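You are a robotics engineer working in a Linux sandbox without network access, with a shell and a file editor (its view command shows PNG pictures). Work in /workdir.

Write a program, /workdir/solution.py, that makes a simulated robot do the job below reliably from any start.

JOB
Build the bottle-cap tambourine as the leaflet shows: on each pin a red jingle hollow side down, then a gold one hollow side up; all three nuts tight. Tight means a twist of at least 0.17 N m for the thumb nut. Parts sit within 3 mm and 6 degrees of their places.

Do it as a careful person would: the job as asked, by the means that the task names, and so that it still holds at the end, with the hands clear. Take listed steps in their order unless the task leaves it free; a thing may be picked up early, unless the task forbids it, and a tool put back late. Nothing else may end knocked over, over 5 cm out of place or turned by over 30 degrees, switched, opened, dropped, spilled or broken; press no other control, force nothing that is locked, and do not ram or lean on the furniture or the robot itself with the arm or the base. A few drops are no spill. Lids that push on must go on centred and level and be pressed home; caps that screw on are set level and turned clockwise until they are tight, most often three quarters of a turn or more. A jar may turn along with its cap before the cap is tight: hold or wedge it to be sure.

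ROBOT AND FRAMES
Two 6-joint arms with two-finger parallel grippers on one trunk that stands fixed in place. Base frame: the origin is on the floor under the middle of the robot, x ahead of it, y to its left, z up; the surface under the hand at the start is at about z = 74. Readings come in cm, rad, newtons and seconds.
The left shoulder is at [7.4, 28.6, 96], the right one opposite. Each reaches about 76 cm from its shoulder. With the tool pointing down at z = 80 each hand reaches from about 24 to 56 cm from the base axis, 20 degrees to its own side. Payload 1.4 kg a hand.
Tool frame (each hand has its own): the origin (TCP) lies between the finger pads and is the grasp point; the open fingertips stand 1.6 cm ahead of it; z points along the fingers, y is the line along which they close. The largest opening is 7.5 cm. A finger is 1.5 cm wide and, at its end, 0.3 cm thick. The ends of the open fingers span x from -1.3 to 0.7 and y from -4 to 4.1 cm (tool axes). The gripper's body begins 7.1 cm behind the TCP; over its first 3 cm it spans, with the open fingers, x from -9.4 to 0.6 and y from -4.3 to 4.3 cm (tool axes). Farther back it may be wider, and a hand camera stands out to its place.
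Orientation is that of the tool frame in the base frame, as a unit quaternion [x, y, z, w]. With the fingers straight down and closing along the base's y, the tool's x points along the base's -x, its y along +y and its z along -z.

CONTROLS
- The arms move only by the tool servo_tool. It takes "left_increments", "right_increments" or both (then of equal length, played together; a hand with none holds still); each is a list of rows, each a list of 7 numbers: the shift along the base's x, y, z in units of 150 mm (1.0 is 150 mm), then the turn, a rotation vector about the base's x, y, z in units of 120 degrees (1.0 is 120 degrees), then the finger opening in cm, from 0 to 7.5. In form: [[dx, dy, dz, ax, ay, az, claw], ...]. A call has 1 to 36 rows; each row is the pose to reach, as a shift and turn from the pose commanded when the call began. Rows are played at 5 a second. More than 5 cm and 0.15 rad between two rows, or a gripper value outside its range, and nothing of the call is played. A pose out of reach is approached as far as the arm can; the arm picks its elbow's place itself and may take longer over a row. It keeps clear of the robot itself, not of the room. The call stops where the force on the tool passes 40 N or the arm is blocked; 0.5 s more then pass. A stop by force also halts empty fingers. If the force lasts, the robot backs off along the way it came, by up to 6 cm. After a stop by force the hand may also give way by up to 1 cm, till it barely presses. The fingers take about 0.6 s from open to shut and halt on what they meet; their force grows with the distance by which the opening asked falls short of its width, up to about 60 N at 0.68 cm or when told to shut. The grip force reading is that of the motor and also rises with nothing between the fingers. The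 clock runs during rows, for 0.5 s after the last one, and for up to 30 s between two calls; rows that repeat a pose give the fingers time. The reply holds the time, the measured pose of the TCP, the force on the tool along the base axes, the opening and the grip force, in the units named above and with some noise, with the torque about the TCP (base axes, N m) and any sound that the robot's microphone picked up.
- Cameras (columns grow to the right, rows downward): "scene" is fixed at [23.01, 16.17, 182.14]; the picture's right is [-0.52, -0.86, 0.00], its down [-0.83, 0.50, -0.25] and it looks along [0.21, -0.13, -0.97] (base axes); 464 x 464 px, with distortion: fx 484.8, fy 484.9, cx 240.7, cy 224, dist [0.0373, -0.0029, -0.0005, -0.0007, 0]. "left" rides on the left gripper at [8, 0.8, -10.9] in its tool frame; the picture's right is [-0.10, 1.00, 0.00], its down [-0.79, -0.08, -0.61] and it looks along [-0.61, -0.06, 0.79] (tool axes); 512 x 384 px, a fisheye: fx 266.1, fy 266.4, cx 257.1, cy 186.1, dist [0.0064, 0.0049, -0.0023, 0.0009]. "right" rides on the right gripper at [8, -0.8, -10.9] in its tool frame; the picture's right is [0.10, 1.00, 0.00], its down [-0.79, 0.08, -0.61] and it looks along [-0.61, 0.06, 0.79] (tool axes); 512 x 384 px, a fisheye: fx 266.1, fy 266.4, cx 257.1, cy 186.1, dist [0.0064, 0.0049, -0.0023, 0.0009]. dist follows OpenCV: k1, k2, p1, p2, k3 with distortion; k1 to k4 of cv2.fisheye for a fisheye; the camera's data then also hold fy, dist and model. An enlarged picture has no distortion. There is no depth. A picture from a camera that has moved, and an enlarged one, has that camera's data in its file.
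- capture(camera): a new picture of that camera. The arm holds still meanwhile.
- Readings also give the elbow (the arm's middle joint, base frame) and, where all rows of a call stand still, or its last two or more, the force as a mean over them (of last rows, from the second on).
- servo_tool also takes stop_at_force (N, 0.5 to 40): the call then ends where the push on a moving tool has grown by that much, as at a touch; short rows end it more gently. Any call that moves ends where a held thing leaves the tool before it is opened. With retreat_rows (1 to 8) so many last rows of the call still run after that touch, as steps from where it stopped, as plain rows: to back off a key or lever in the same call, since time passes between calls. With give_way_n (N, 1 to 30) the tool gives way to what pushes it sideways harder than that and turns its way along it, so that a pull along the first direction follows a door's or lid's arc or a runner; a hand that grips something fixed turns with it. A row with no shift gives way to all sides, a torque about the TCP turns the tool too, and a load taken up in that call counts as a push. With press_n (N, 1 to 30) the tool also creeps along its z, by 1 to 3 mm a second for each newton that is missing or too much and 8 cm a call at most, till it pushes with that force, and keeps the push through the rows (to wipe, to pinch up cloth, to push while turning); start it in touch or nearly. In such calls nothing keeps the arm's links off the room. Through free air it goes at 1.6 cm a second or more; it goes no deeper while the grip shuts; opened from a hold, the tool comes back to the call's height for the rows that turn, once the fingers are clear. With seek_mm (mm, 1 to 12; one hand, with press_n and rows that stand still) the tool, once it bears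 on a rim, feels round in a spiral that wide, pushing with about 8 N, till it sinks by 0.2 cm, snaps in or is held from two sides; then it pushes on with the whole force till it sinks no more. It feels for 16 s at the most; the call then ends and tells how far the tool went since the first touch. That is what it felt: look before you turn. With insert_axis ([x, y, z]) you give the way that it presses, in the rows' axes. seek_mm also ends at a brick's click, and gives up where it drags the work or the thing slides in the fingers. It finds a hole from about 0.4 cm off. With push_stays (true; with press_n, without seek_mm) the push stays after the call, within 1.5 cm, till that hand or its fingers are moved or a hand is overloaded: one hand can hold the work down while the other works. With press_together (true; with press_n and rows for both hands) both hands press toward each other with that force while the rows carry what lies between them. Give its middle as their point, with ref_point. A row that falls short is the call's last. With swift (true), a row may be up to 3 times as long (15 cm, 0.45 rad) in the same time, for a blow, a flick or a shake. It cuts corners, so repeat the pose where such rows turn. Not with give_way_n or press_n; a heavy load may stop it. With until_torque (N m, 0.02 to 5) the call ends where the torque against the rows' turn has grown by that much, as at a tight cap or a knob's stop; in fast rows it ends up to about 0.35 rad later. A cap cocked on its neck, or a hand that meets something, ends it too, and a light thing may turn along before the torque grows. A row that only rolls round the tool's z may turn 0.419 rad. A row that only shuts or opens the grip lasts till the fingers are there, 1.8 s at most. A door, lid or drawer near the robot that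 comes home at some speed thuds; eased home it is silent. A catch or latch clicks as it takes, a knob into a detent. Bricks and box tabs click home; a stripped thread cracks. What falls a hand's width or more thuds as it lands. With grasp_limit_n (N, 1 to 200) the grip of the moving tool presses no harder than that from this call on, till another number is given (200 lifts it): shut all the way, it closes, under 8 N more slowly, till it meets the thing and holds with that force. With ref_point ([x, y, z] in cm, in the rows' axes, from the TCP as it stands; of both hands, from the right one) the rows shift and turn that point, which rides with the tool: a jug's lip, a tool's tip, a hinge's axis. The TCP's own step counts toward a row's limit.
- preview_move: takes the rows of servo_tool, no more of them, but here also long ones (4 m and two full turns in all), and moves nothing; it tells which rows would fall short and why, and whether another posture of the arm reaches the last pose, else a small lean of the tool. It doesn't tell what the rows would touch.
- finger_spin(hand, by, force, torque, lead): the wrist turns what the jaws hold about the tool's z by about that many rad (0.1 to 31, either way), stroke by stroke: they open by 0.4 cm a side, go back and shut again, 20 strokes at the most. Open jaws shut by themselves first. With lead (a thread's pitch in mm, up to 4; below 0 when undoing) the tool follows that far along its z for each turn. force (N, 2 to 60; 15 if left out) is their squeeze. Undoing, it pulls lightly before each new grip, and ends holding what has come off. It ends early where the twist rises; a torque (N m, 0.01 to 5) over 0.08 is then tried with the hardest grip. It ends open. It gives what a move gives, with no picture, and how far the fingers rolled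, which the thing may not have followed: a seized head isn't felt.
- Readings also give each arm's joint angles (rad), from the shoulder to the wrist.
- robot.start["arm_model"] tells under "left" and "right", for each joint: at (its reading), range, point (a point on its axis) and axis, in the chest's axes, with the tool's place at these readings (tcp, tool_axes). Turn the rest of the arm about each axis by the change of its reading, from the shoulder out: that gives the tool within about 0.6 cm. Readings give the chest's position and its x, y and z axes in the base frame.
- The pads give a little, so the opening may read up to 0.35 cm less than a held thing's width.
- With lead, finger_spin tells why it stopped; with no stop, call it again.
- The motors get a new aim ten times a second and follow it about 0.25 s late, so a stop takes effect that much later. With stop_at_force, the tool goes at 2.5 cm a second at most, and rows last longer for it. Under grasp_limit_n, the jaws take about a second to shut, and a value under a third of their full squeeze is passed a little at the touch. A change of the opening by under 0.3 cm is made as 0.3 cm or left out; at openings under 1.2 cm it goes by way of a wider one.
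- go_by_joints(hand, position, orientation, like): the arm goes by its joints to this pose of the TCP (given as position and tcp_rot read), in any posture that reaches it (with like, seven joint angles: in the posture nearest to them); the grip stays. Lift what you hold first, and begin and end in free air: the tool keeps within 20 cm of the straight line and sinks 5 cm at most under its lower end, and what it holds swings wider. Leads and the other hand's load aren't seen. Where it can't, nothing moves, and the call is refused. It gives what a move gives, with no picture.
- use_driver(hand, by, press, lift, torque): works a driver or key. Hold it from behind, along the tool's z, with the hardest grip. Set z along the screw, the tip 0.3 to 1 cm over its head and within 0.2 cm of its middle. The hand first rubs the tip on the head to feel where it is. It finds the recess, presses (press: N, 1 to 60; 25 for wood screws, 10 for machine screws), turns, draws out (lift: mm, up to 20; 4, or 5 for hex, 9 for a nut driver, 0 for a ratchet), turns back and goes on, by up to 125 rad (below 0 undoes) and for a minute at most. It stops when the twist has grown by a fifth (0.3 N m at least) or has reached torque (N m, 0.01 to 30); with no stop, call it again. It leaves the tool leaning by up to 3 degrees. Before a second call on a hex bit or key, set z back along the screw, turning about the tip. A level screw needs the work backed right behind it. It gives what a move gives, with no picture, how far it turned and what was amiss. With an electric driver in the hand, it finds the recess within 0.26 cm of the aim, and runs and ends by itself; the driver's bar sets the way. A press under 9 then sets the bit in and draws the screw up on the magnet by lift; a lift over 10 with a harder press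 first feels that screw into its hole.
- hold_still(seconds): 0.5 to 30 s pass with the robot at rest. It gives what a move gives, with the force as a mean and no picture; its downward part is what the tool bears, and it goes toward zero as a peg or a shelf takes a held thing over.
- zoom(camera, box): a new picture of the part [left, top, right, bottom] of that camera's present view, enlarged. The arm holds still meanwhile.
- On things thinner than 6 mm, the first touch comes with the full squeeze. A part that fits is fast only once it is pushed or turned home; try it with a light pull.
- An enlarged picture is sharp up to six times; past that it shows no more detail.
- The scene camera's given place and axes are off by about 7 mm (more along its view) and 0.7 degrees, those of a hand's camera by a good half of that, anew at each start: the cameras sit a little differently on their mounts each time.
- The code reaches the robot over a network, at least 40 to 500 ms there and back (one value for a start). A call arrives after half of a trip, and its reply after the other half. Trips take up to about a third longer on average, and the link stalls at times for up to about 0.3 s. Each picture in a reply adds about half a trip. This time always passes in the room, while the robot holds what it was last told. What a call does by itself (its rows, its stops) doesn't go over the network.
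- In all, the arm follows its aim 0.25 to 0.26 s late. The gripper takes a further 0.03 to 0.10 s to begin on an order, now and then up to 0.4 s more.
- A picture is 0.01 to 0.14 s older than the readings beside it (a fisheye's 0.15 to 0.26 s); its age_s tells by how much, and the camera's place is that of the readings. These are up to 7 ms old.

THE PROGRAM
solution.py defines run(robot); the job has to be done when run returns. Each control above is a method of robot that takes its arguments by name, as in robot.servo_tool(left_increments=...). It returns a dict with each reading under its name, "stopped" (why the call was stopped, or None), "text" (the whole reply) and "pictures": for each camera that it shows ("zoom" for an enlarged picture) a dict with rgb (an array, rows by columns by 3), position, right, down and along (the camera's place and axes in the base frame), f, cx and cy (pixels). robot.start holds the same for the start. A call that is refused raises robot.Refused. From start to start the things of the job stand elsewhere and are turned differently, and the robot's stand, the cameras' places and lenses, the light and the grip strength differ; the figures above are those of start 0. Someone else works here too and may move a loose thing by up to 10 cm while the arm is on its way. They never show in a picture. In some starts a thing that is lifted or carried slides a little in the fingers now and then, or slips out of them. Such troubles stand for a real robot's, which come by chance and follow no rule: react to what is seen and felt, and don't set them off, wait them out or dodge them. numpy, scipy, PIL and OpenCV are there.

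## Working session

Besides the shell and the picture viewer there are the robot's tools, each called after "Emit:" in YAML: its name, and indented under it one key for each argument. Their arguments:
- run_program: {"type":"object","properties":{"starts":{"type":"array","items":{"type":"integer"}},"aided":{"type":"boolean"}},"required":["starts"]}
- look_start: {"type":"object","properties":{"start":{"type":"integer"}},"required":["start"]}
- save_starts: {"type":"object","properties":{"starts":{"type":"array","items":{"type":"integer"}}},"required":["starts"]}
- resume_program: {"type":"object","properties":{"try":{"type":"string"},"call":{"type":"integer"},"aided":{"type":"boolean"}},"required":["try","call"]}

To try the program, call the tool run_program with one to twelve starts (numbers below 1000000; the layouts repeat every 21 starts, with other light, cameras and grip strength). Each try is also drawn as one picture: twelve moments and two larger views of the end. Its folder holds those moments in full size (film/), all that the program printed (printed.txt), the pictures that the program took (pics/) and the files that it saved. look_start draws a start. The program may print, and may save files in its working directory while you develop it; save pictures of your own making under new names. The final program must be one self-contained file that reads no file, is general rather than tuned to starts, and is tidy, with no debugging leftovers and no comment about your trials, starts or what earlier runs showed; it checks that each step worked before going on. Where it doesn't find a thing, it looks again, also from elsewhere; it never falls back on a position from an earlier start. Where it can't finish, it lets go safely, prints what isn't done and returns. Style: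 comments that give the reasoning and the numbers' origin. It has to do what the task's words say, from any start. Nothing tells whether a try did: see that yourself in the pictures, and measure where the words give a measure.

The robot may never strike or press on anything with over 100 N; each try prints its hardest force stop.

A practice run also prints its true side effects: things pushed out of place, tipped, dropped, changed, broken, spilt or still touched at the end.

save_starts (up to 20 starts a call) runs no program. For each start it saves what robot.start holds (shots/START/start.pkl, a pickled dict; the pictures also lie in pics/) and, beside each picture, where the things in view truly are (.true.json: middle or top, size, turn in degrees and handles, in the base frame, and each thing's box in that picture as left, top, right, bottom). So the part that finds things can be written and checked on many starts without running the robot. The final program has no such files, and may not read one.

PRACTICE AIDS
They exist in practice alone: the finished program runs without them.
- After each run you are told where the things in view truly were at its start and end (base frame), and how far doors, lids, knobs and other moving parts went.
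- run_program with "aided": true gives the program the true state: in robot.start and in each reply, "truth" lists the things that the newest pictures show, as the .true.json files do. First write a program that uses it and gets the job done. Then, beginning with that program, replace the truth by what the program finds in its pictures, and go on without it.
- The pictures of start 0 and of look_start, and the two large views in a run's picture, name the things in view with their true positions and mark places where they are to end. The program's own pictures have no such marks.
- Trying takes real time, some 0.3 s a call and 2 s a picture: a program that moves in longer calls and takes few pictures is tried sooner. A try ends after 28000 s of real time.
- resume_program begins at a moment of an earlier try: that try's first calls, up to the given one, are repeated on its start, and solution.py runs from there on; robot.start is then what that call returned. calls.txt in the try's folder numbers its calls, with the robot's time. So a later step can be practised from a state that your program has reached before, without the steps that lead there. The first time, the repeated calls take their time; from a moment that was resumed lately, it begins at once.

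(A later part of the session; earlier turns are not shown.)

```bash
                    return "a " + kind.name, lambda: self.fit_part(kind, k)
        if not self.capped:
            return "the teal hoop", self.fit_teal
        side = self.right.bearing(self.hoop[:3, 3]) + np.pi + 0.4
        for k in sorted(set(BOLTS) - set(self.tight), key=lambda k: abs(wrapped(yaw_of(self.hoop) + k * np.pi / 4 - side))):
            if k in self.fitted[NUT]:
                return "tightening a nut", lambda: self.screw_home(k)
            return "a nut", lambda: (self.face_bolt(k), self.fit_part(NUT, k))

    def clear_hands(self):
        """Put down what is carried, let go of what is not, and lift both hands."""
        for arm in self.arms:
            if self.carried and self.carried[1].arm is arm and arm.width > 1:
                kind, stance, held = self.carried
                arm.rise(CARRY)
                for spot in self.free_spots(arm.pose[:3, 3])[:25]:
                    lasts = self.stances(kind, spot, [(arm, stance.lean)])
                    if lasts:
                        self.set_down(spot, min(lasts, key=lambda last: last.cost))
                        break
            elif arm.opening == 0 and arm.width > 1:
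                arm.fingers(arm.width + 1.4)
            arm.rise(CARRY + 2)
        self.carried = None

    def build(self):
        troubles = 0
        while step := self.next_step():
            try:
                step[1]()
                troubles = 0
                checkpoint(self)
            except Trouble as trouble:
                log("TROUBLE", step[0], trouble)
                checkpoint(self)
                troubles += 1
                if troubles > MAX_TROUBLES:
                    raise
                self.clear_hands()
                self.look_around()
        for arm in self.arms:
            self.park(arm)


TWIST = 0.3
MAX_TROUBLES = 0


def log(*words):
    print(*words)


def checkpoint(job):
    pass
EOF
./py - <<'EOF'
p='src/50_job.py'; s=open(p).read()
s=s.replace("        self.tight = []\n","        self.tight = []\n        self.settled = None                 # where the hoop was put to be worked on\n")
open(p,'w').write(s)
p='src/20_vision.py'; s=open(p).read()
a=s.index('class Kind:'); b=s.index('def spot_parts')
s=s[:a]+'''class Kind:
    """A small part: the circles (radius, height) of its outline and of its hole, and the height at which it waits.

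    pads is the height at which it is taken, and how far the fingertips reach below that.
    mouth is the height at which a post enters its hole.
    """

    def __init__(self, name, colour, profile, hole, rest, pads, mouth=0.0):
        self.name, self.colour, self.profile, self.hole = name, colour, profile, hole
        self.rest, self.pads, self.mouth = rest, pads, mouth
        self.radius, self.high = np.max(profile, axis=0)
        self.opening = 2 * self.radius + 1.4
        self.jingle = rest > TABLE
        self.rough = 0.17 if self.jingle else 0.07      # teeth and corners stand out of the outline

    def edges(self, eye):
        edges = turned_edges(eye, self.profile, self.colour) + hole_edges(*self.hole, self.colour if self.jingle else None)
        return edges if self.jingle else edges + rod_edges(eye, [np.zeros(3)], self.radius, 0.15, self.high, self.colour)

    def grip(self, place, yaw, lean):
        """The hand's pose with its pads on a part that stands at place."""
        R = hand_axes(yaw, lean)
        return pose(R, place + self.pads[0] * UP - R @ [0, 0, FINGERTIP - self.pads[1]])


RED = Kind("red jingle", "red", [(1.57, 0), (1.41, 0.46), (1.275, 0.61)], (0.316, 0.59), 76.2, (0.1, 0.65), 0.56)
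GOLD = Kind("gold jingle", "gold", [(1.275, 0), (1.41, 0.15), (1.57, 0.61)], (0.316, 0.03), 76.7, (0.5, 0.65))
BEAD = Kind("bead", "brown", [(1.0, 0), (1.0, 2.2)], (0.36, 2.2), TABLE, (1.3, 0.8))
NUT = Kind("nut", "gold", [(1.236, 0), (1.236, 0.9)], (0.325, 0.9), TABLE, (0.6, 0.4))


'''+s[b:]
s=s.replace('''def spot_yaw(fits):
    """The turn of the bare hoop: pins are brass, bolts are colourless where wood lies behind them."""''','''def spot_yaw(fits, capped):
    """The hoop's turn. Pins are brass and bolts colourless; on the teal hoop only the bolts or their nuts stand out."""''')
s=s.replace('''            return np.maximum(values - np.maximum(np.roll(values, 4), np.roll(values, -4)), 0)

        brass += along("gold", 0.3, 2.4)
        steel += along("plain", 0.2, 1.0)
''','''            return np.maximum(values - np.maximum(np.roll(values, aside), np.roll(values, -aside)), 0)

        if capped:
            steel += along("not teal", 0.4, 1.2, 14)
        else:
            brass += along("gold", 0.3, 2.4, 4)
            steel += along("plain", 0.2, 1.0, 4)
''').replace("def along(layer, low, high):","def along(layer, low, high, aside):")
open(p,'w').write(s)
p='src/30_arm.py'; s=open(p).read()
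a=s.index('    def reaches(self'); b=s.index('    def bearing(self')
s=s[:a]+'''    def bend(self, *poses):
        """The least bend of the elbow (rad) at these poses; 0 if the arm does not get to one of them."""
        least = np.pi
        for T in poses:
            q = self.joints_for(T)
            if q is None:
                return 0.0
            least = min(least, q[2])
        return least

'''+s[b:]
open(p,'w').write(s)
for p in ('src/40_bench.py','src/50_job.py'):
    s=open(p).read()
    s=s.replace("arm.reaches(T, bent=0.65)","arm.bend(T) > 0.65").replace("a.reaches(kind.grip(spot, a.bearing(spot), lean), bent=0.7)","a.bend(kind.grip(spot, a.bearing(spot), lean)) > 0.7")
    open(p,'w').write(s)
p='src/38_room.py'; s=open(p).read()
s=s.replace("    discs = np.array(discs)\n","    discs = np.reshape(discs, (-1, 4))\n").replace("discs[:, 3]).min()","discs[:, 3]).min(initial=np.inf)")
s=s.replace("def hand_points(opening):","@cache\ndef hand_points(opening):")
open(p,'w').write(s)
p='src/10_base.py'; s=open(p).read()
s=s.replace("import cached_property","import cache, cached_property")
open(p,'w').write(s)
EOF
./build.sh; sed -i 's/core.Job.steps/core.Job.build/g' harness.py
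cat > tmp/plan.py <<'EOF'
from dev import *
import core
core.log=lambda *w:None
Arm.has_room=lambda s,*p:True
Job.park=lambda s,a:None
ims=[]
for d in sorted(glob.glob('runs/024_*'))+['runs/012_start7']:
    job=harness.load(sorted(glob.glob(d+'/ck_3*.pkl'))[0],None); V=job.views
    job.pegs=[]; job.stand=None; job.loose={k:[] for k in POSTS}; job.fitted={k:[] for k in POSTS}; t=time.time(); job.take_stock(V); t1=time.time()
    goal,way=job.work_place(); t2=time.time()
    print(d[9:],job.hoop[:2,3],'->',goal[:2],'dR %.0f dL %.0f'%(apart(goal,job.right.base),apart(goal,job.left.base)),[(k.name,p[:2].round().tolist()) for k,p in way],'%.1f %.1f s'%(t1-t,t2-t1),end=' ')
    if goal is not job.hoop[:3,3] and apart(goal,job.hoop[:3,3])>1:
        arm,G,sh=job.slide_plan(flat_pose(goal,yaw_of(job.hoop))); print(arm.name,sh,'%.1f s'%(time.time()-t2),end='')
    print()
    im=np.clip(job.room*16,0,255).astype(np.uint8)[::-1,::-1]; im=cv2.cvtColor(im.copy(),cv2.COLOR_GRAY2BGR)
    f=lambda p:(int((79.5-p[1])*2),int((94.5-p[0])*2))
    for c,D in (((0,160,255),job.low_things),((0,0,255),job.tall_things)):
        for q in D: cv2.circle(im,f(q),1,c,-1)
    cv2.circle(im,f(job.hoop[:3,3]),20,(255,0,0),1); cv2.circle(im,f(goal),20,(0,255,0),1)
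    for k in (BEAD,NUT):
        for p in job.loose[k]: cv2.circle(im,f(p),2,(255,0,255),-1)
    cv2.putText(im,d[9:],(3,14),0,.5,(0,255,0),1); ims.append(im)
sheet(ims,4)
EOF
./py tmp/plan.py
```

```text
start1 [48.48 -8.52] -> [46. -6.] dR 47 dL 54 [] 0.7 0.0 s right 1.0 3.9 s
start10 [46.67 13.68] -> [37.  5.] dR 47 dL 40 [('nut', [30.0, 11.0])] 0.7 0.0 s left 1.0 4.6 s
start14 [59.81  5.39] -> [46.  0.] dR 50 dL 50 [] 0.7 0.0 s left 1.0 2.0 s
start15 [56.26 -4.75] -> [46. -6.] dR 47 dL 54 [('bead', [37.0, -4.0])] 0.6 0.0 s right 1.0 2.9 s
start16 [52.73 -9.54] -> [46. -6.] dR 47 dL 54 [] 0.7 0.0 s right 1.0 3.6 s
start18 [54.75  1.33] -> [46. -2.] dR 49 dL 51 [] 0.8 0.0 s left 1.0 3.7 s
start2 [47.89  2.37] -> [45. -3.] dR 47 dL 51 [] 0.7 0.0 s left 1.0 4.4 s
start3 [55.01  7.03] -> [38.  4.] dR 47 dL 41 [('bead', [41.0, 15.0]), ('bead', [36.0, 11.0]), ('nut', [34.0, -2.0])] 0.7 0.0 s left 1.0 2.4 s
start4 [48.27 11.26] -> [40.  2.] dR 47 dL 44 [('bead', [33.0, -0.0])] 0.7 0.0 s left 1.0 4.5 s
start6 [53.3 -0.2] -> [45. -4.] dR 47 dL 52 [('bead', [38.0, -1.0])] 0.7 0.0 s right 1.0 4.0 s
start7 [41.9  -4.35] -> [41.9  -4.35] dR 44 dL 50 [] 0.7 0.0 s 
```

```bash
cd /workdir && ls && wc -l src/*.py && cat harness.py && cat solution.py && cat build.sh last.sh
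```

```text
__pycache__
build.sh
core.py
dev.py
harness.py
hoopfit.py
last.sh
lib.py
mont.py
pics
py
runs
shots
solution.py
src
start0
tape.py
tmp
vis.py
  109 src/10_base.py
  383 src/20_vision.py
  317 src/30_arm.py
   56 src/35_calibration.py
   26 src/38_room.py
  254 src/40_bench.py
  473 src/50_job.py
 1618 total
"""Development only: taping, checkpoints and resuming."""
import sys; sys.path.insert(0,'/workdir')
import pickle, io, traceback, numpy as np, core
from tape import Tape, End
np.set_printoptions(precision=2,suppress=True,linewidth=200)
KINDS=lambda:{k.name:k for k in vars(core).values() if isinstance(k,core.Kind)}
class P(pickle.Pickler):
    def persistent_id(s,o):
        if isinstance(o,Tape): return 'robot'
        if isinstance(o,core.Kind): return o.name
class U(pickle.Unpickler):
    def persistent_load(s,i): return s.robot if i=='robot' else KINDS()[i]
def _getstate(v):
    d=dict(v.__dict__); d['layers']={}; return d
core.View.__getstate__=_getstate
def load(path,robot):
    u=U(open(path,'rb')); u.robot=robot; return u.load()
def go(robot,resume=None,body=None,quiet=True):
    """resume: (run dir, call)."""
    tape=Tape(robot); base=resume[1] if resume else 0
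    lf=open('log.txt','w')
    def log(*w):
        print('[%d]'%(base+tape.i),*w,file=lf,flush=True)
        if not quiet: print(*w)
    def checkpoint(job):
        with open('ck_%d.pkl'%(base+tape.i),'wb') as f: P(f).dump(job)
        log('checkpoint')
    core.log=log; core.checkpoint=checkpoint
    job=load('/workdir/runs/%s/ck_%d.pkl'%resume,tape) if resume else core.Job(tape)
    with open('ck_start.pkl','wb') as f: P(f).dump(job)
    try: (body or core.Job.build)(job)
    except Exception:
        log(traceback.format_exc()); print(traceback.format_exc()[-400:])
    return job
def offline(d,body=None,upto=None,quiet=True):
    """Replay a run's tape through the present code; returns the job and all fits made."""
    tape=Tape(None,d+'/tape.pkl',upto or 0); fits=[]
    init=core.Fit.__init__
    def spy(s,view,shape,*a,**k):
        init(s,view,shape,*a,**k); s.shape=shape; s.call=tape.i; s.args=(a,k); s.model=[e for e in shape(core.inverse(s.local)[:3,3])]; fits.append(s)
    core.Fit.__init__=spy; core.log=(lambda *w:None) if quiet else (lambda *w:print('[%d]'%tape.i,*w))
    job=load(d+'/ck_start.pkl',tape)
    try: (body or core.Job.build)(job)
    except End: pass
    except Exception: traceback.print_exc()
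    core.Fit.__init__=init
    return job,fits
import sys; sys.path.insert(0,'/workdir')
import harness, core
def body(job):
    job.survey(); core.log('hoop',job.hoop[:3,3],core.np.degrees(core.yaw_of(job.hoop))+45,'teal',job.teal); core.checkpoint(job)
def run(robot):
    harness.go(robot,body=body)
#!/bin/bash
cd /workdir; cat src/*.py > core.py
#!/bin/bash
cd /workdir; D=$(ls -d runs/* | tail -1); cut -c1-${2:-250} $D/log.txt | tail -n ${1:-60}
```

```bash
cd /workdir && cat src/10_base.py src/20_vision.py
```

```text
from contextlib import suppress
from functools import cache, cached_property

import cv2
import numpy as np
from scipy import ndimage
from scipy.optimize import least_squares, nnls
from scipy.spatial.transform import Rotation

TABLE = 74.0
UP = np.array([0.0, 0.0, 1.0])

# The kit's measures (cm). Eight posts stand 45 degrees apart; counted from a bolt they are:
BOLTS, PINS = (0, 3, 6), (1, 2, 4, 5, 7)
HOOP_OUTER, HOOP_INNER, HOOP_THICK, POST_RING = 10.0, 6.6, 0.9, 8.3
BOLT_HIGH, BOLT_RADIUS, PIN_HIGH, PIN_RADIUS = 4.4, 0.28, 2.7, 0.17
HOOP_TOP, STAND_TOP = TABLE + HOOP_THICK, TABLE + 1.5
FINGERTIP = 1.6         # from the TCP to the ends of the fingers


class Trouble(Exception):
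    """A step that could not be done."""


class Stopped(Trouble):
    """A move that ended early."""


# ---------------------------------------------------------------- geometry

def turn(vector):
    return cv2.Rodrigues(np.asarray(vector, float))[0]


def turn_of(R):
    return Rotation.from_matrix(R).as_rotvec()


def pose(R, p):
    T = np.eye(4)
    T[:3, :3], T[:3, 3] = R, p
    return T


def flat_pose(p, yaw=0.0):
    return pose(turn([0, 0, yaw]), p)


def shifted(T, by):
    return pose(T[:3, :3], T[:3, 3] + by)


def raised(T, by):
    return shifted(T, by * UP)


def at_height(T, z):
    return raised(T, z - T[2, 3])


def inverse(T):
    return pose(T[:3, :3].T, -T[:3, :3].T @ T[:3, 3])


def apply(T, points):
    return np.asarray(points, float) @ T[:3, :3].T + T[:3, 3]


def squared_up(R):
    u, _, vt = np.linalg.svd(R)
    return u @ vt


def gap(A, B):
    """Shift and turn that lead from pose B to pose A."""
    return np.r_[A[:3, 3] - B[:3, 3], turn_of(A[:3, :3] @ B[:3, :3].T)]


def between(A, B, share):
    d = gap(B, A) * share
    return pose(turn(d[3:]) @ A[:3, :3], A[:3, 3] + d[:3])


def yaw_of(T):
    return np.arctan2(T[1, 0], T[0, 0])


def heading(angle):
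    return np.array([np.cos(angle), np.sin(angle), 0.0])


def wrapped(angle, period=2 * np.pi):
    return (angle + period / 2) % period - period / 2


def apart(a, b):
    """Distance on the table."""
    return np.hypot(a[0] - b[0], a[1] - b[1])


def hand_axes(yaw, lean=0.0):
    """Fingers down, closing level; the hand camera looks toward yaw and the fingertips lean that way."""
    return turn([0, 0, yaw]) @ turn([0, -lean, 0]) @ np.diag([-1.0, 1.0, -1.0])


def camera_pose(picture):
    axes = np.array([picture["right"], picture["down"], picture["along"]], float).T
    return pose(squared_up(axes), picture["position"])


# ---------------------------------------------------------------- pictures

def ramp(x, low, high):
    return np.clip((x - low) / (high - low), 0, 1)


def sample(image, uv):
    """Values at pixel positions (any shape, last axis u, v); NaN outside the picture."""
    uv = np.asarray(uv, np.float32)
    flat = np.atleast_3d(uv) if uv.ndim == 3 else uv.reshape(1, -1, 2)
    values = cv2.remap(image, flat[..., 0], flat[..., 1], cv2.INTER_LINEAR,
                       borderMode=cv2.BORDER_CONSTANT, borderValue=(np.nan,) * 4)
    return values.reshape(uv.shape[:-1] + image.shape[2:])


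class View:
    """A hand camera's picture, with the joint angles it was taken at."""

    def __init__(self, arm, picture):
        self.arm, self.q, self.rgb = arm, arm.q.copy(), picture["rgb"]
        self.focal = np.array([picture["f"], picture.get("fy", picture["f"])])
        self.middle = np.array([picture["cx"], picture["cy"]])
        self.fisheye = np.array(picture["dist"][:4]) if picture.get("model") == "fisheye" else None
        self.layers = {}

    @property
    def pose(self):
        return self.arm.pose_at(self.q) @ self.arm.mount

    def bend(self, angle):
        return angle * (1 + np.polyval(np.r_[self.fisheye[::-1], 0], angle * angle))

    def pixels(self, points):
        """Pixels of points given in the camera's frame."""
        xy, z = points[..., :2], points[..., 2:]
        if self.fisheye is None:
            return xy / np.maximum(z, 1e-3) * self.focal + self.middle
        r = np.linalg.norm(xy, axis=-1, keepdims=True) + 1e-9
        return xy / r * self.bend(np.minimum(np.arctan2(r, z), 1.6)) * self.focal + self.middle

    def project(self, points):
        return self.pixels(apply(inverse(self.pose), points))

    def rays(self, uv):
        """Directions, in the camera's frame, of pixels."""
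        xy = (np.asarray(uv, float) - self.middle) / self.focal
        r = np.linalg.norm(xy, axis=-1, keepdims=True) + 1e-9
        if self.fisheye is None:
            angle = np.arctan(r)
        else:
            angles = np.linspace(0, 1.6, 200)
            angle = np.interp(r, self.bend(angles), angles)
        return np.concatenate([xy / r * np.sin(angle), np.cos(angle)], -1)

    def on_level(self, uv, z):
        """Where pixels lie on the level plane at height z."""
        T = self.pose
        rays = self.rays(uv) @ T[:3, :3].T
        return T[:3, 3] + rays * (z - T[2, 3]) / np.minimum(rays[..., 2:], -0.05)

    def layer(self, name):
        """Colour layers; the table is (1, 1, 1), which takes out the camera's cast and gain."""
        if name not in self.layers:
            self.layers[name] = LAYERS[name](self.layer, self).astype(np.float32)
        return self.layers[name]


# warm is (R - B) / sum and rosy (R - G) / sum. Pale wood lies near (0.12, 0.05), brass and gold at
# (0.33, 0.10), the beads at (0.20, 0.13), the red jingles at (0.45, 0.45) and teal at (-0.2, -0.2).
LAYERS = {
    "colour": lambda get, view: view.rgb / view.arm.grey,
    "light": lambda get, view: get("colour").mean(2),
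    "bright": lambda get, view: 1.5 * np.log(get("light") + 0.05),
    "contrast": lambda get, view: get("colour") @ np.array([[1, 0.7, 0.12], [0, -0.7, 0.12], [-1, 0, 0.12]]),
    "warm": lambda get, view: get("colour") @ [1, 0, -1] / (3 * get("light") + 0.15),
    "rosy": lambda get, view: get("colour") @ [1, -1, 0] / (3 * get("light") + 0.15),
    "hue": lambda get, view: get("rosy") / np.maximum(get("warm"), 0.03),
    "plain": lambda get, view: ramp(np.hypot(get("warm"), get("rosy")), 0.08, 0.025),
    "table": lambda get, view: ramp(np.hypot(get("warm"), get("rosy")), 0.045, 0.025) * ramp(get("light"), 0.3, 0.4),
    "wood": lambda get, view: ramp(get("warm"), 0.02, 0.08) * ramp(get("rosy"), 0.2, 0.14),
    "teal": lambda get, view: ramp(get("rosy"), -0.04, -0.12) * ramp(get("warm") - get("rosy"), -0.14, -0.08),
    "not teal": lambda get, view: 1 - get("teal"),
    "red": lambda get, view: ramp(get("rosy"), 0.12, 0.25) * ramp(get("hue"), 0.7, 0.85),
    "gold": lambda get, view: ramp(get("warm") - 1.2 * get("rosy"), 0.07, 0.16),
    "brown": lambda get, view: ramp(get("rosy"), 0.025, 0.08) * ramp(get("hue"), 0.42, 0.56) * ramp(get("rosy"), 0.3, 0.22),
}


def table_grey(views):
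    """The commonest near-grey colour where the views look at the middle of the work area."""
    x, y = np.meshgrid(np.arange(38, 62.0), np.arange(-40, 40.0))
    points = np.stack([x, y, np.full_like(x, TABLE)], -1)
    rgb = np.vstack([sample(v.rgb.astype(np.float32), v.project(points)).reshape(-1, 3) for v in views])
    rgb = rgb[np.nan_to_num(rgb.mean(1)) > 80]
    tint = rgb @ np.array([[1, 1], [0, -1], [-1, 0]]) / rgb.sum(1, keepdims=True)
    counts = np.histogram2d(*tint.T, bins=41, range=[[-0.082, 0.082]] * 2)[0]
    peak = np.unravel_index(ndimage.gaussian_filter(counts, 1).argmax(), counts.shape)
    return np.median(rgb[np.abs(tint - (np.array(peak) - 20) * 0.004).max(1) < 0.012], axis=0)


# ---------------------------------------------------------------- shapes
# A shape maps the camera's place, in the thing's own frame, to sets of edge points:
# (points, tangents, outward directions, the layer that falls off going outward).

def circle(radius, z, count):
    angles = (np.arange(count) + 0.5) * 2 * np.pi / count
    out = np.c_[np.cos(angles), np.sin(angles), np.zeros(count)]
    return out * radius + z * UP, np.cross(UP, out), out


def ring_edges(eye, colour):
    """Outline of a hoop whose top is at z = 0, and the brink above each side that the camera sees."""
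    edges = []
    for radius, sign in ((HOOP_OUTER, 1), (HOOP_INNER, -1)):
        top, along, out = circle(radius, 0, 140)
        facing = sign * ((eye - top) * out).sum(1) / np.linalg.norm(eye - top, axis=1)
        edges.append((top - np.outer(facing > 0, UP * HOOP_THICK), along, sign * out, colour))
        edges.append((top[facing > 0.2], along[facing > 0.2], sign * out[facing > 0.2], "bright"))
    return edges


def rod_edges(eye, feet, radius, low, high, colour):
    """Both flanks of upright rods."""
    axis = np.array([foot + z * UP for foot in feet for z in np.arange(low, high, 0.15)]).reshape(-1, 3)
    toward = (eye - axis) * [1, 1, 0]
    level = np.maximum(np.linalg.norm(toward, axis=1, keepdims=True), radius * 1.01)
    toward, sine = toward / level, radius / level
    flanks = [sine * toward + s * np.sqrt(1 - sine ** 2) * np.cross(UP, toward) for s in (1, -1)]
    return [(axis + radius * out, np.tile(UP, (len(axis), 1)), out, colour) for out in flanks]


def turned_edges(eye, profile, colour, at=np.zeros(3), count=72):
    """Outline of a convex body of revolution: in each direction, the circle that stands out farthest."""
    eye = eye - at
    sight = -eye / np.linalg.norm(eye)
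    across = np.cross(sight, [0.01, 0.02, 1])
    across /= np.linalg.norm(across)
    ways = circle(1, 0, count)[2][:, :2] @ np.array([across, np.cross(sight, across)])
    rims = np.vstack([circle(r, z, 180)[0] for r, z in profile])
    best = rims[(((rims - eye) / ((rims - eye) @ sight)[:, None]) @ ways.T).argmax(0)]
    return [(best + at, np.cross(sight, ways), ways, colour)]


def hole_edges(radius, z, colour=None, at=np.zeros(3), count=24):
    """A deep hole is dark; through one in thin metal, something other than its colour shows."""
    rim, along, out = circle(radius, z, count)
    return [(rim + at, along, -out, colour or "bright")]


def post_at(k):
    return POST_RING * heading(k * np.pi / 4)


def bolt_end_edges(eye):
    """The end of a bolt, its tip at z = 0, against the teal hoop."""
    (points, along, out, layer), = turned_edges(eye, [(0.19, 0), (0.29, -0.1)], "not teal", count=32)
    upper = out[:, 2] > 0
    return [(points[upper], along[upper], out[upper], layer)] + rod_edges(eye, [np.zeros(3)], 0.29, -1.1, -0.1, layer)


def teal_edges(eye, holes=True):
    return ring_edges(eye, "teal") + [edge for k in range(8 * holes) for edge in hole_edges(0.375, 0, "any", post_at(k), 16)]


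# ---------------------------------------------------------------- fitting shapes to pictures

def seek_edges(view, uv, normals, reach, layer, fine):
    """Along each normal, the offset (px) at which the layer falls off, and its weight.

    A fine search takes the steepest change of colour there, which blur and shading don't shift.
    """
    step = max(0.5, reach / 16)
    blur = max(1.6, reach / 12 / step)
    skip = int(round(1.5 * blur)) + 1
    s = np.arange(-int(reach / step) - skip - 1, int(reach / step) + skip + 2) * step
    lines = uv[:, None] + s[:, None] * normals[:, None]
    beside = normals[:, None, ::-1] * [1.2, -1.2]
    colour, value = (sum(sample(view.layer(name), lines + k * beside) for k in (-1, 0, 1)) / 3
                     for name in ("contrast", "light" if layer == "any" else layer))
    slope = np.linalg.norm(ndimage.gaussian_filter1d(colour if fine else 0.2 * value[..., None], blur, axis=1, order=1), axis=2) * blur
    fall = np.full_like(value, 0.5) if layer == "any" else np.roll(value, skip, 1) - np.roll(value, -skip, 1)
    peak = (slope >= np.roll(slope, 1, 1)) & (slope >= np.roll(slope, -1, 1)) & (np.abs(s) <= reach)
    quality = np.nan_to_num(ramp(slope, 0.002, 0.012) * ramp(fall, 0.1, 0.5)) * peak
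    score = quality * np.nan_to_num(np.sqrt(slope) * np.minimum(fall, 1)) * np.exp(-(s / reach) ** 2)
    rows, best = np.arange(len(uv)), np.clip(score.argmax(1), 1, len(s) - 2)
    a, b, c = (np.nan_to_num(slope[rows, best + k]) for k in (-1, 0, 1))
    offset = s[best] + 0.5 * step * np.clip((a - c) / np.minimum(a - 2 * b + c, -1e-9), -1, 1)
    return offset, quality[rows, best]


class Fit:
    """A shape's pose in a camera's frame, drawn onto the edges of the picture.

    slack is how far (cm, rad; the thing's own axes) the first guess may be off, and reach how far (cm)
    edges are sought at first. The search narrows from there to about two pixels.
    """

    def __init__(self, view, shape, guess, slack, reach, rough=0.0):
        self.view, M, moved = view, guess, np.zeros(6)
        scale = view.focal[0] / np.linalg.norm(guess[:3, 3])
        finest = max(2.0, rough * scale)
        reaches = [max(reach * scale, finest)] * 2
        while reaches[-1] > finest:
            reaches.append(max(reaches[-1] * 0.65, finest))
        prior = np.diag(1 / np.array(slack, float) ** 2)
        for reach in reaches + [finest]:
            A, offset, quality, uv = self.measure(shape, M, reach, reach <= max(5, 1.6 * finest))
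            noise, x = max(reach / 3, 0.8), np.zeros(6)
            for share in (1.2, 0.9, 0.7, 0.55, 0.5, 0.5):
                w = quality * np.clip(1 - ((offset - A @ x) / (share * reach)) ** 2, 0, 1) ** 2
                self.certainty = A.T @ (A * w[:, None]) / noise ** 2
                x = np.linalg.solve(self.certainty + prior, A.T @ (w * offset) / noise ** 2 - prior @ moved)
            M, moved = M @ pose(turn(x[3:]), x[:3]), moved + x
        self.local, self.found = M, uv[w > 0.3]
        self.share = len(self.found) / max(len(uv), 30)     # of the edge points that lie in the picture

    def measure(self, shape, M, reach, fine):
        view, rows = self.view, []
        for points, along, out, layer in shape(inverse(M)[:3, 3]):
            if not len(points) or (layer in ("bright", "any") and not fine):
                continue
            C = apply(M, points)
            uv = view.pixels(C)
            J = np.stack([(view.pixels(C + e * 1e-3) - uv) * 1e3 for e in M[:3, :3].T], -1)
            normals = np.einsum("nij,nj->ni", J, along)[:, ::-1] * [1, -1]
            normals /= np.linalg.norm(normals, axis=1, keepdims=True) + 1e-9
            normals *= np.sign(np.einsum("nij,nj,ni->n", J, out, normals))[:, None]
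            slopes = np.einsum("ni,nij->nj", normals, J)
            offset, quality = seek_edges(view, uv, normals, reach, layer, fine)
            inside = np.all((uv > 4) & (uv < np.array(view.rgb.shape[1::-1]) - 5), axis=1)
            rows.append([part[inside] for part in (np.c_[slopes, np.cross(points, slopes)], offset, quality,
                                                   uv + normals * offset[:, None])])
        return [np.concatenate(part) for part in zip(*rows)]

    @property
    def pose(self):
        return self.view.pose @ self.local


def fit_at(view, shape, T, slack, reach, rough=0.0):
    """Fit from a guess given in the base frame."""
    return Fit(view, shape, inverse(view.pose) @ T, slack, reach, rough)


# ---------------------------------------------------------------- finding things

GRID = 0.5      # cm a cell in maps of the table
GRID_X, GRID_Y = np.meshgrid(np.arange(10, 95, GRID), np.arange(-80, 80, GRID), indexing="ij")


def from_above(view, layer, z):
    """A layer laid out on the plane at height z; NaN where the picture doesn't show it."""
    return sample(view.layer(layer), view.project(np.stack([GRID_X, GRID_Y, np.full_like(GRID_X, z)], -1)))


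def spot_ring(view, colour, z):
    """Best place for a hoop of this colour, and the share of a perfect match that it has."""
    r = np.hypot(*np.meshgrid(*[np.arange(-12, 12.1, GRID)] * 2))
    band = (r > HOOP_INNER) & (r < HOOP_OUTER)
    rims = ((r > HOOP_INNER - 2.5) & (r < HOOP_INNER - 0.5), (r > HOOP_OUTER + 0.5) & (r < HOOP_OUTER + 2))
    layout = np.nan_to_num(from_above(view, colour, z))
    on, inside, outside = (cv2.filter2D(layout, -1, (m / m.sum()).astype(np.float32)) for m in (band, *rims))
    score = on - np.maximum(inside, outside)
    best = np.unravel_index(score.argmax(), score.shape)
    return np.array([GRID_X[best], GRID_Y[best], z]), score[best]


def spot_yaw(fits, capped):
    """The hoop's turn. Pins are brass and bolts colourless; on the teal hoop only the bolts or their nuts stand out."""
    angles = np.radians(np.arange(360))
    brass, steel = np.zeros(360), np.zeros(360)
    for fit in fits:
        M = fit.local @ flat_pose([0, 0, 0], -yaw_of(fit.pose))

        def along(layer, low, high, aside):
            rods = [[POST_RING * heading(a) + z * UP for z in np.linspace(low, high, 7)] for a in angles]
            values = np.nan_to_num(sample(fit.view.layer(layer), fit.view.pixels(apply(M, rods)))).mean(1)
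            return np.maximum(values - np.maximum(np.roll(values, aside), np.roll(values, -aside)), 0)

        if capped:
            steel += along("not teal", 0.4, 1.2, 14)
        else:
            brass += along("gold", 0.3, 2.4, 4)
            steel += along("plain", 0.2, 1.0, 4)
    pin = ndimage.gaussian_filter1d(brass - steel, 1, mode="wrap")
    score = sum(np.roll(pin, -45 * k) for k in PINS) - sum(np.roll(pin, -45 * k) for k in BOLTS)
    return angles[score.argmax()]


def spot_holes(view, M):
    """The turn (mod 45 degrees) of the teal hoop's eight holes: there the colour differs from that nearby."""
    points = circle(POST_RING, 0, 720)[0]
    colour = sample(view.layer("contrast"), view.pixels(apply(M, points)))
    odd = np.linalg.norm(colour - ndimage.median_filter(np.nan_to_num(colour), (41, 1), mode="wrap"), axis=1)
    odd = ndimage.uniform_filter1d(np.minimum(np.nan_to_num(odd), 0.06), 9, mode="wrap")      # a hole spans 5 degrees
    return np.radians((odd.reshape(8, 90).sum(0).argmax() + 0.5) / 2)


def scan_turn(view, M, rods, span):
    """The turn of a hoop (pose M in the camera's frame) at which most of its rods have an edge on both flanks.

    Bare steel mirrors what is around it, so only the edges' direction and spacing are used, not their sign.
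    Returns the turn and how far it stands out from the best one elsewhere.
    """
    colour = view.layer("contrast")
    across, down = (ndimage.gaussian_filter(colour, (1.1, 1.1, 0), order=order) for order in ((0, 1, 0), (1, 0, 0)))
    turns = np.arange(-span, span, 0.002)
    score = np.zeros(len(turns))
    eye = inverse(M)[:3, 3]
    for k, radius, low, high in rods:
        feet = POST_RING * np.array([heading(k * np.pi / 4 + a) for a in turns])
        aside = np.cross(UP, eye - feet)
        aside *= radius / np.linalg.norm(aside, axis=1, keepdims=True)
        heights = np.arange(low, high, 0.08)[:, None] * UP
        sides = [view.pixels(apply(M, (feet + s * aside)[:, None] + heights)) for s in (1, -1)]
        normal = sides[0] - sides[1]
        normal /= np.linalg.norm(normal, axis=2, keepdims=True)
        strengths = []
        for uv in sides:
            du, dv = (np.nan_to_num(sample(slope, uv)) for slope in (across, down))
            crossing, along = du * normal[..., :1] + dv * normal[..., 1:], du * normal[..., 1:] - dv * normal[..., :1]
            crossing, along = (np.linalg.norm(ndimage.uniform_filter1d(g, 5, axis=1), axis=2) for g in (crossing, along))
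            strength = np.maximum(crossing - 1.5 * along, 0)
            strengths.append(strength / (strength + 0.012))
        shown = np.linalg.norm(np.diff(sides[0], axis=1), axis=2).mean() / 20       # long in the picture counts more
        score += shown * (strengths[0] * strengths[1]).sum(1)
    best = score.argmax()
    return turns[best], score[best] - np.max(score[np.abs(turns - turns[best]) > 0.02], initial=0)


class Kind:
    """A small part: the circles (radius, height) of its outline and of its hole, and the height at which it waits.

    pads is the height at which it is taken, and how far the fingertips reach below that.
    mouth is the height at which a post enters its hole.
    """

    def __init__(self, name, colour, profile, hole, rest, pads, mouth=0.0):
        self.name, self.colour, self.profile, self.hole = name, colour, profile, hole
        self.rest, self.pads, self.mouth = rest, pads, mouth
        self.radius, self.high = np.max(profile, axis=0)
        self.opening = 2 * self.radius + 1.4
        self.jingle = rest > TABLE
        self.rough = 0.17 if self.jingle else 0.07      # teeth and corners stand out of the outline

    def edges(self, eye):
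        edges = turned_edges(eye, self.profile, self.colour) + hole_edges(*self.hole, self.colour if self.jingle else None)
        return edges if self.jingle else edges + rod_edges(eye, [np.zeros(3)], self.radius, 0.15, self.high, self.colour)

    def grip(self, place, yaw, lean):
        """The hand's pose with its pads on a part that stands at place."""
        R = hand_axes(yaw, lean)
        return pose(R, place + self.pads[0] * UP - R @ [0, 0, FINGERTIP - self.pads[1]])


RED = Kind("red jingle", "red", [(1.57, 0), (1.41, 0.46), (1.275, 0.61)], (0.316, 0.59), 76.2, (0.1, 0.65), 0.56)
GOLD = Kind("gold jingle", "gold", [(1.275, 0), (1.41, 0.15), (1.57, 0.61)], (0.316, 0.03), 76.7, (0.5, 0.65))
BEAD = Kind("bead", "brown", [(1.0, 0), (1.0, 2.2)], (0.36, 2.2), TABLE, (1.3, 0.8))
NUT = Kind("nut", "gold", [(1.236, 0), (1.236, 0.9)], (0.325, 0.9), TABLE, (0.6, 0.4))


def spot_parts(view, kind, z):
    """Patches of a kind's colour and size, if it lay at height z: (place, share of wood around it)."""
    mask = (ndimage.gaussian_filter(view.layer(kind.colour), 0.6) > 0.5).astype(np.uint8)
    labels, _ = ndimage.label(ndimage.binary_fill_holes(mask) if view.fisheye is None else mask)
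    eye, found = view.pose[:3, 3], []
    for label, box in enumerate(ndimage.find_objects(labels), 1):
        if min(box[0].start, box[1].start) < 2 or box[0].stop > mask.shape[0] - 2 or box[1].stop > mask.shape[1] - 2:
            continue
        uv = np.argwhere(labels[box] == label)[:, ::-1] + [box[1].start, box[0].start]
        if len(uv) < 12:
            continue
        place = view.on_level(uv.mean(0), z + kind.high / 2) - UP * kind.high / 2
        outline = view.project(place + turned_edges(eye - place, kind.profile, kind.colour, count=24)[0][0])
        model = cv2.convexHull(outline.astype(np.float32))
        area, middle = cv2.contourArea(model), outline.mean(0)
        within = np.mean([cv2.pointPolygonTest(model, (float(u), float(v)), True) > -1.5 for u, v in uv[::len(uv) // 40 + 1]])
        if not (0.5 < len(uv) / max(area, 1) < 1.6 and within > 0.75):
            continue
        around = middle + (outline - middle) * (1.3 + 2 / np.sqrt(area / np.pi))
        found.append((place, *(np.nan_to_num(sample(view.layer(n), around)).mean() for n in ("plain", "table"))))
    return found
```

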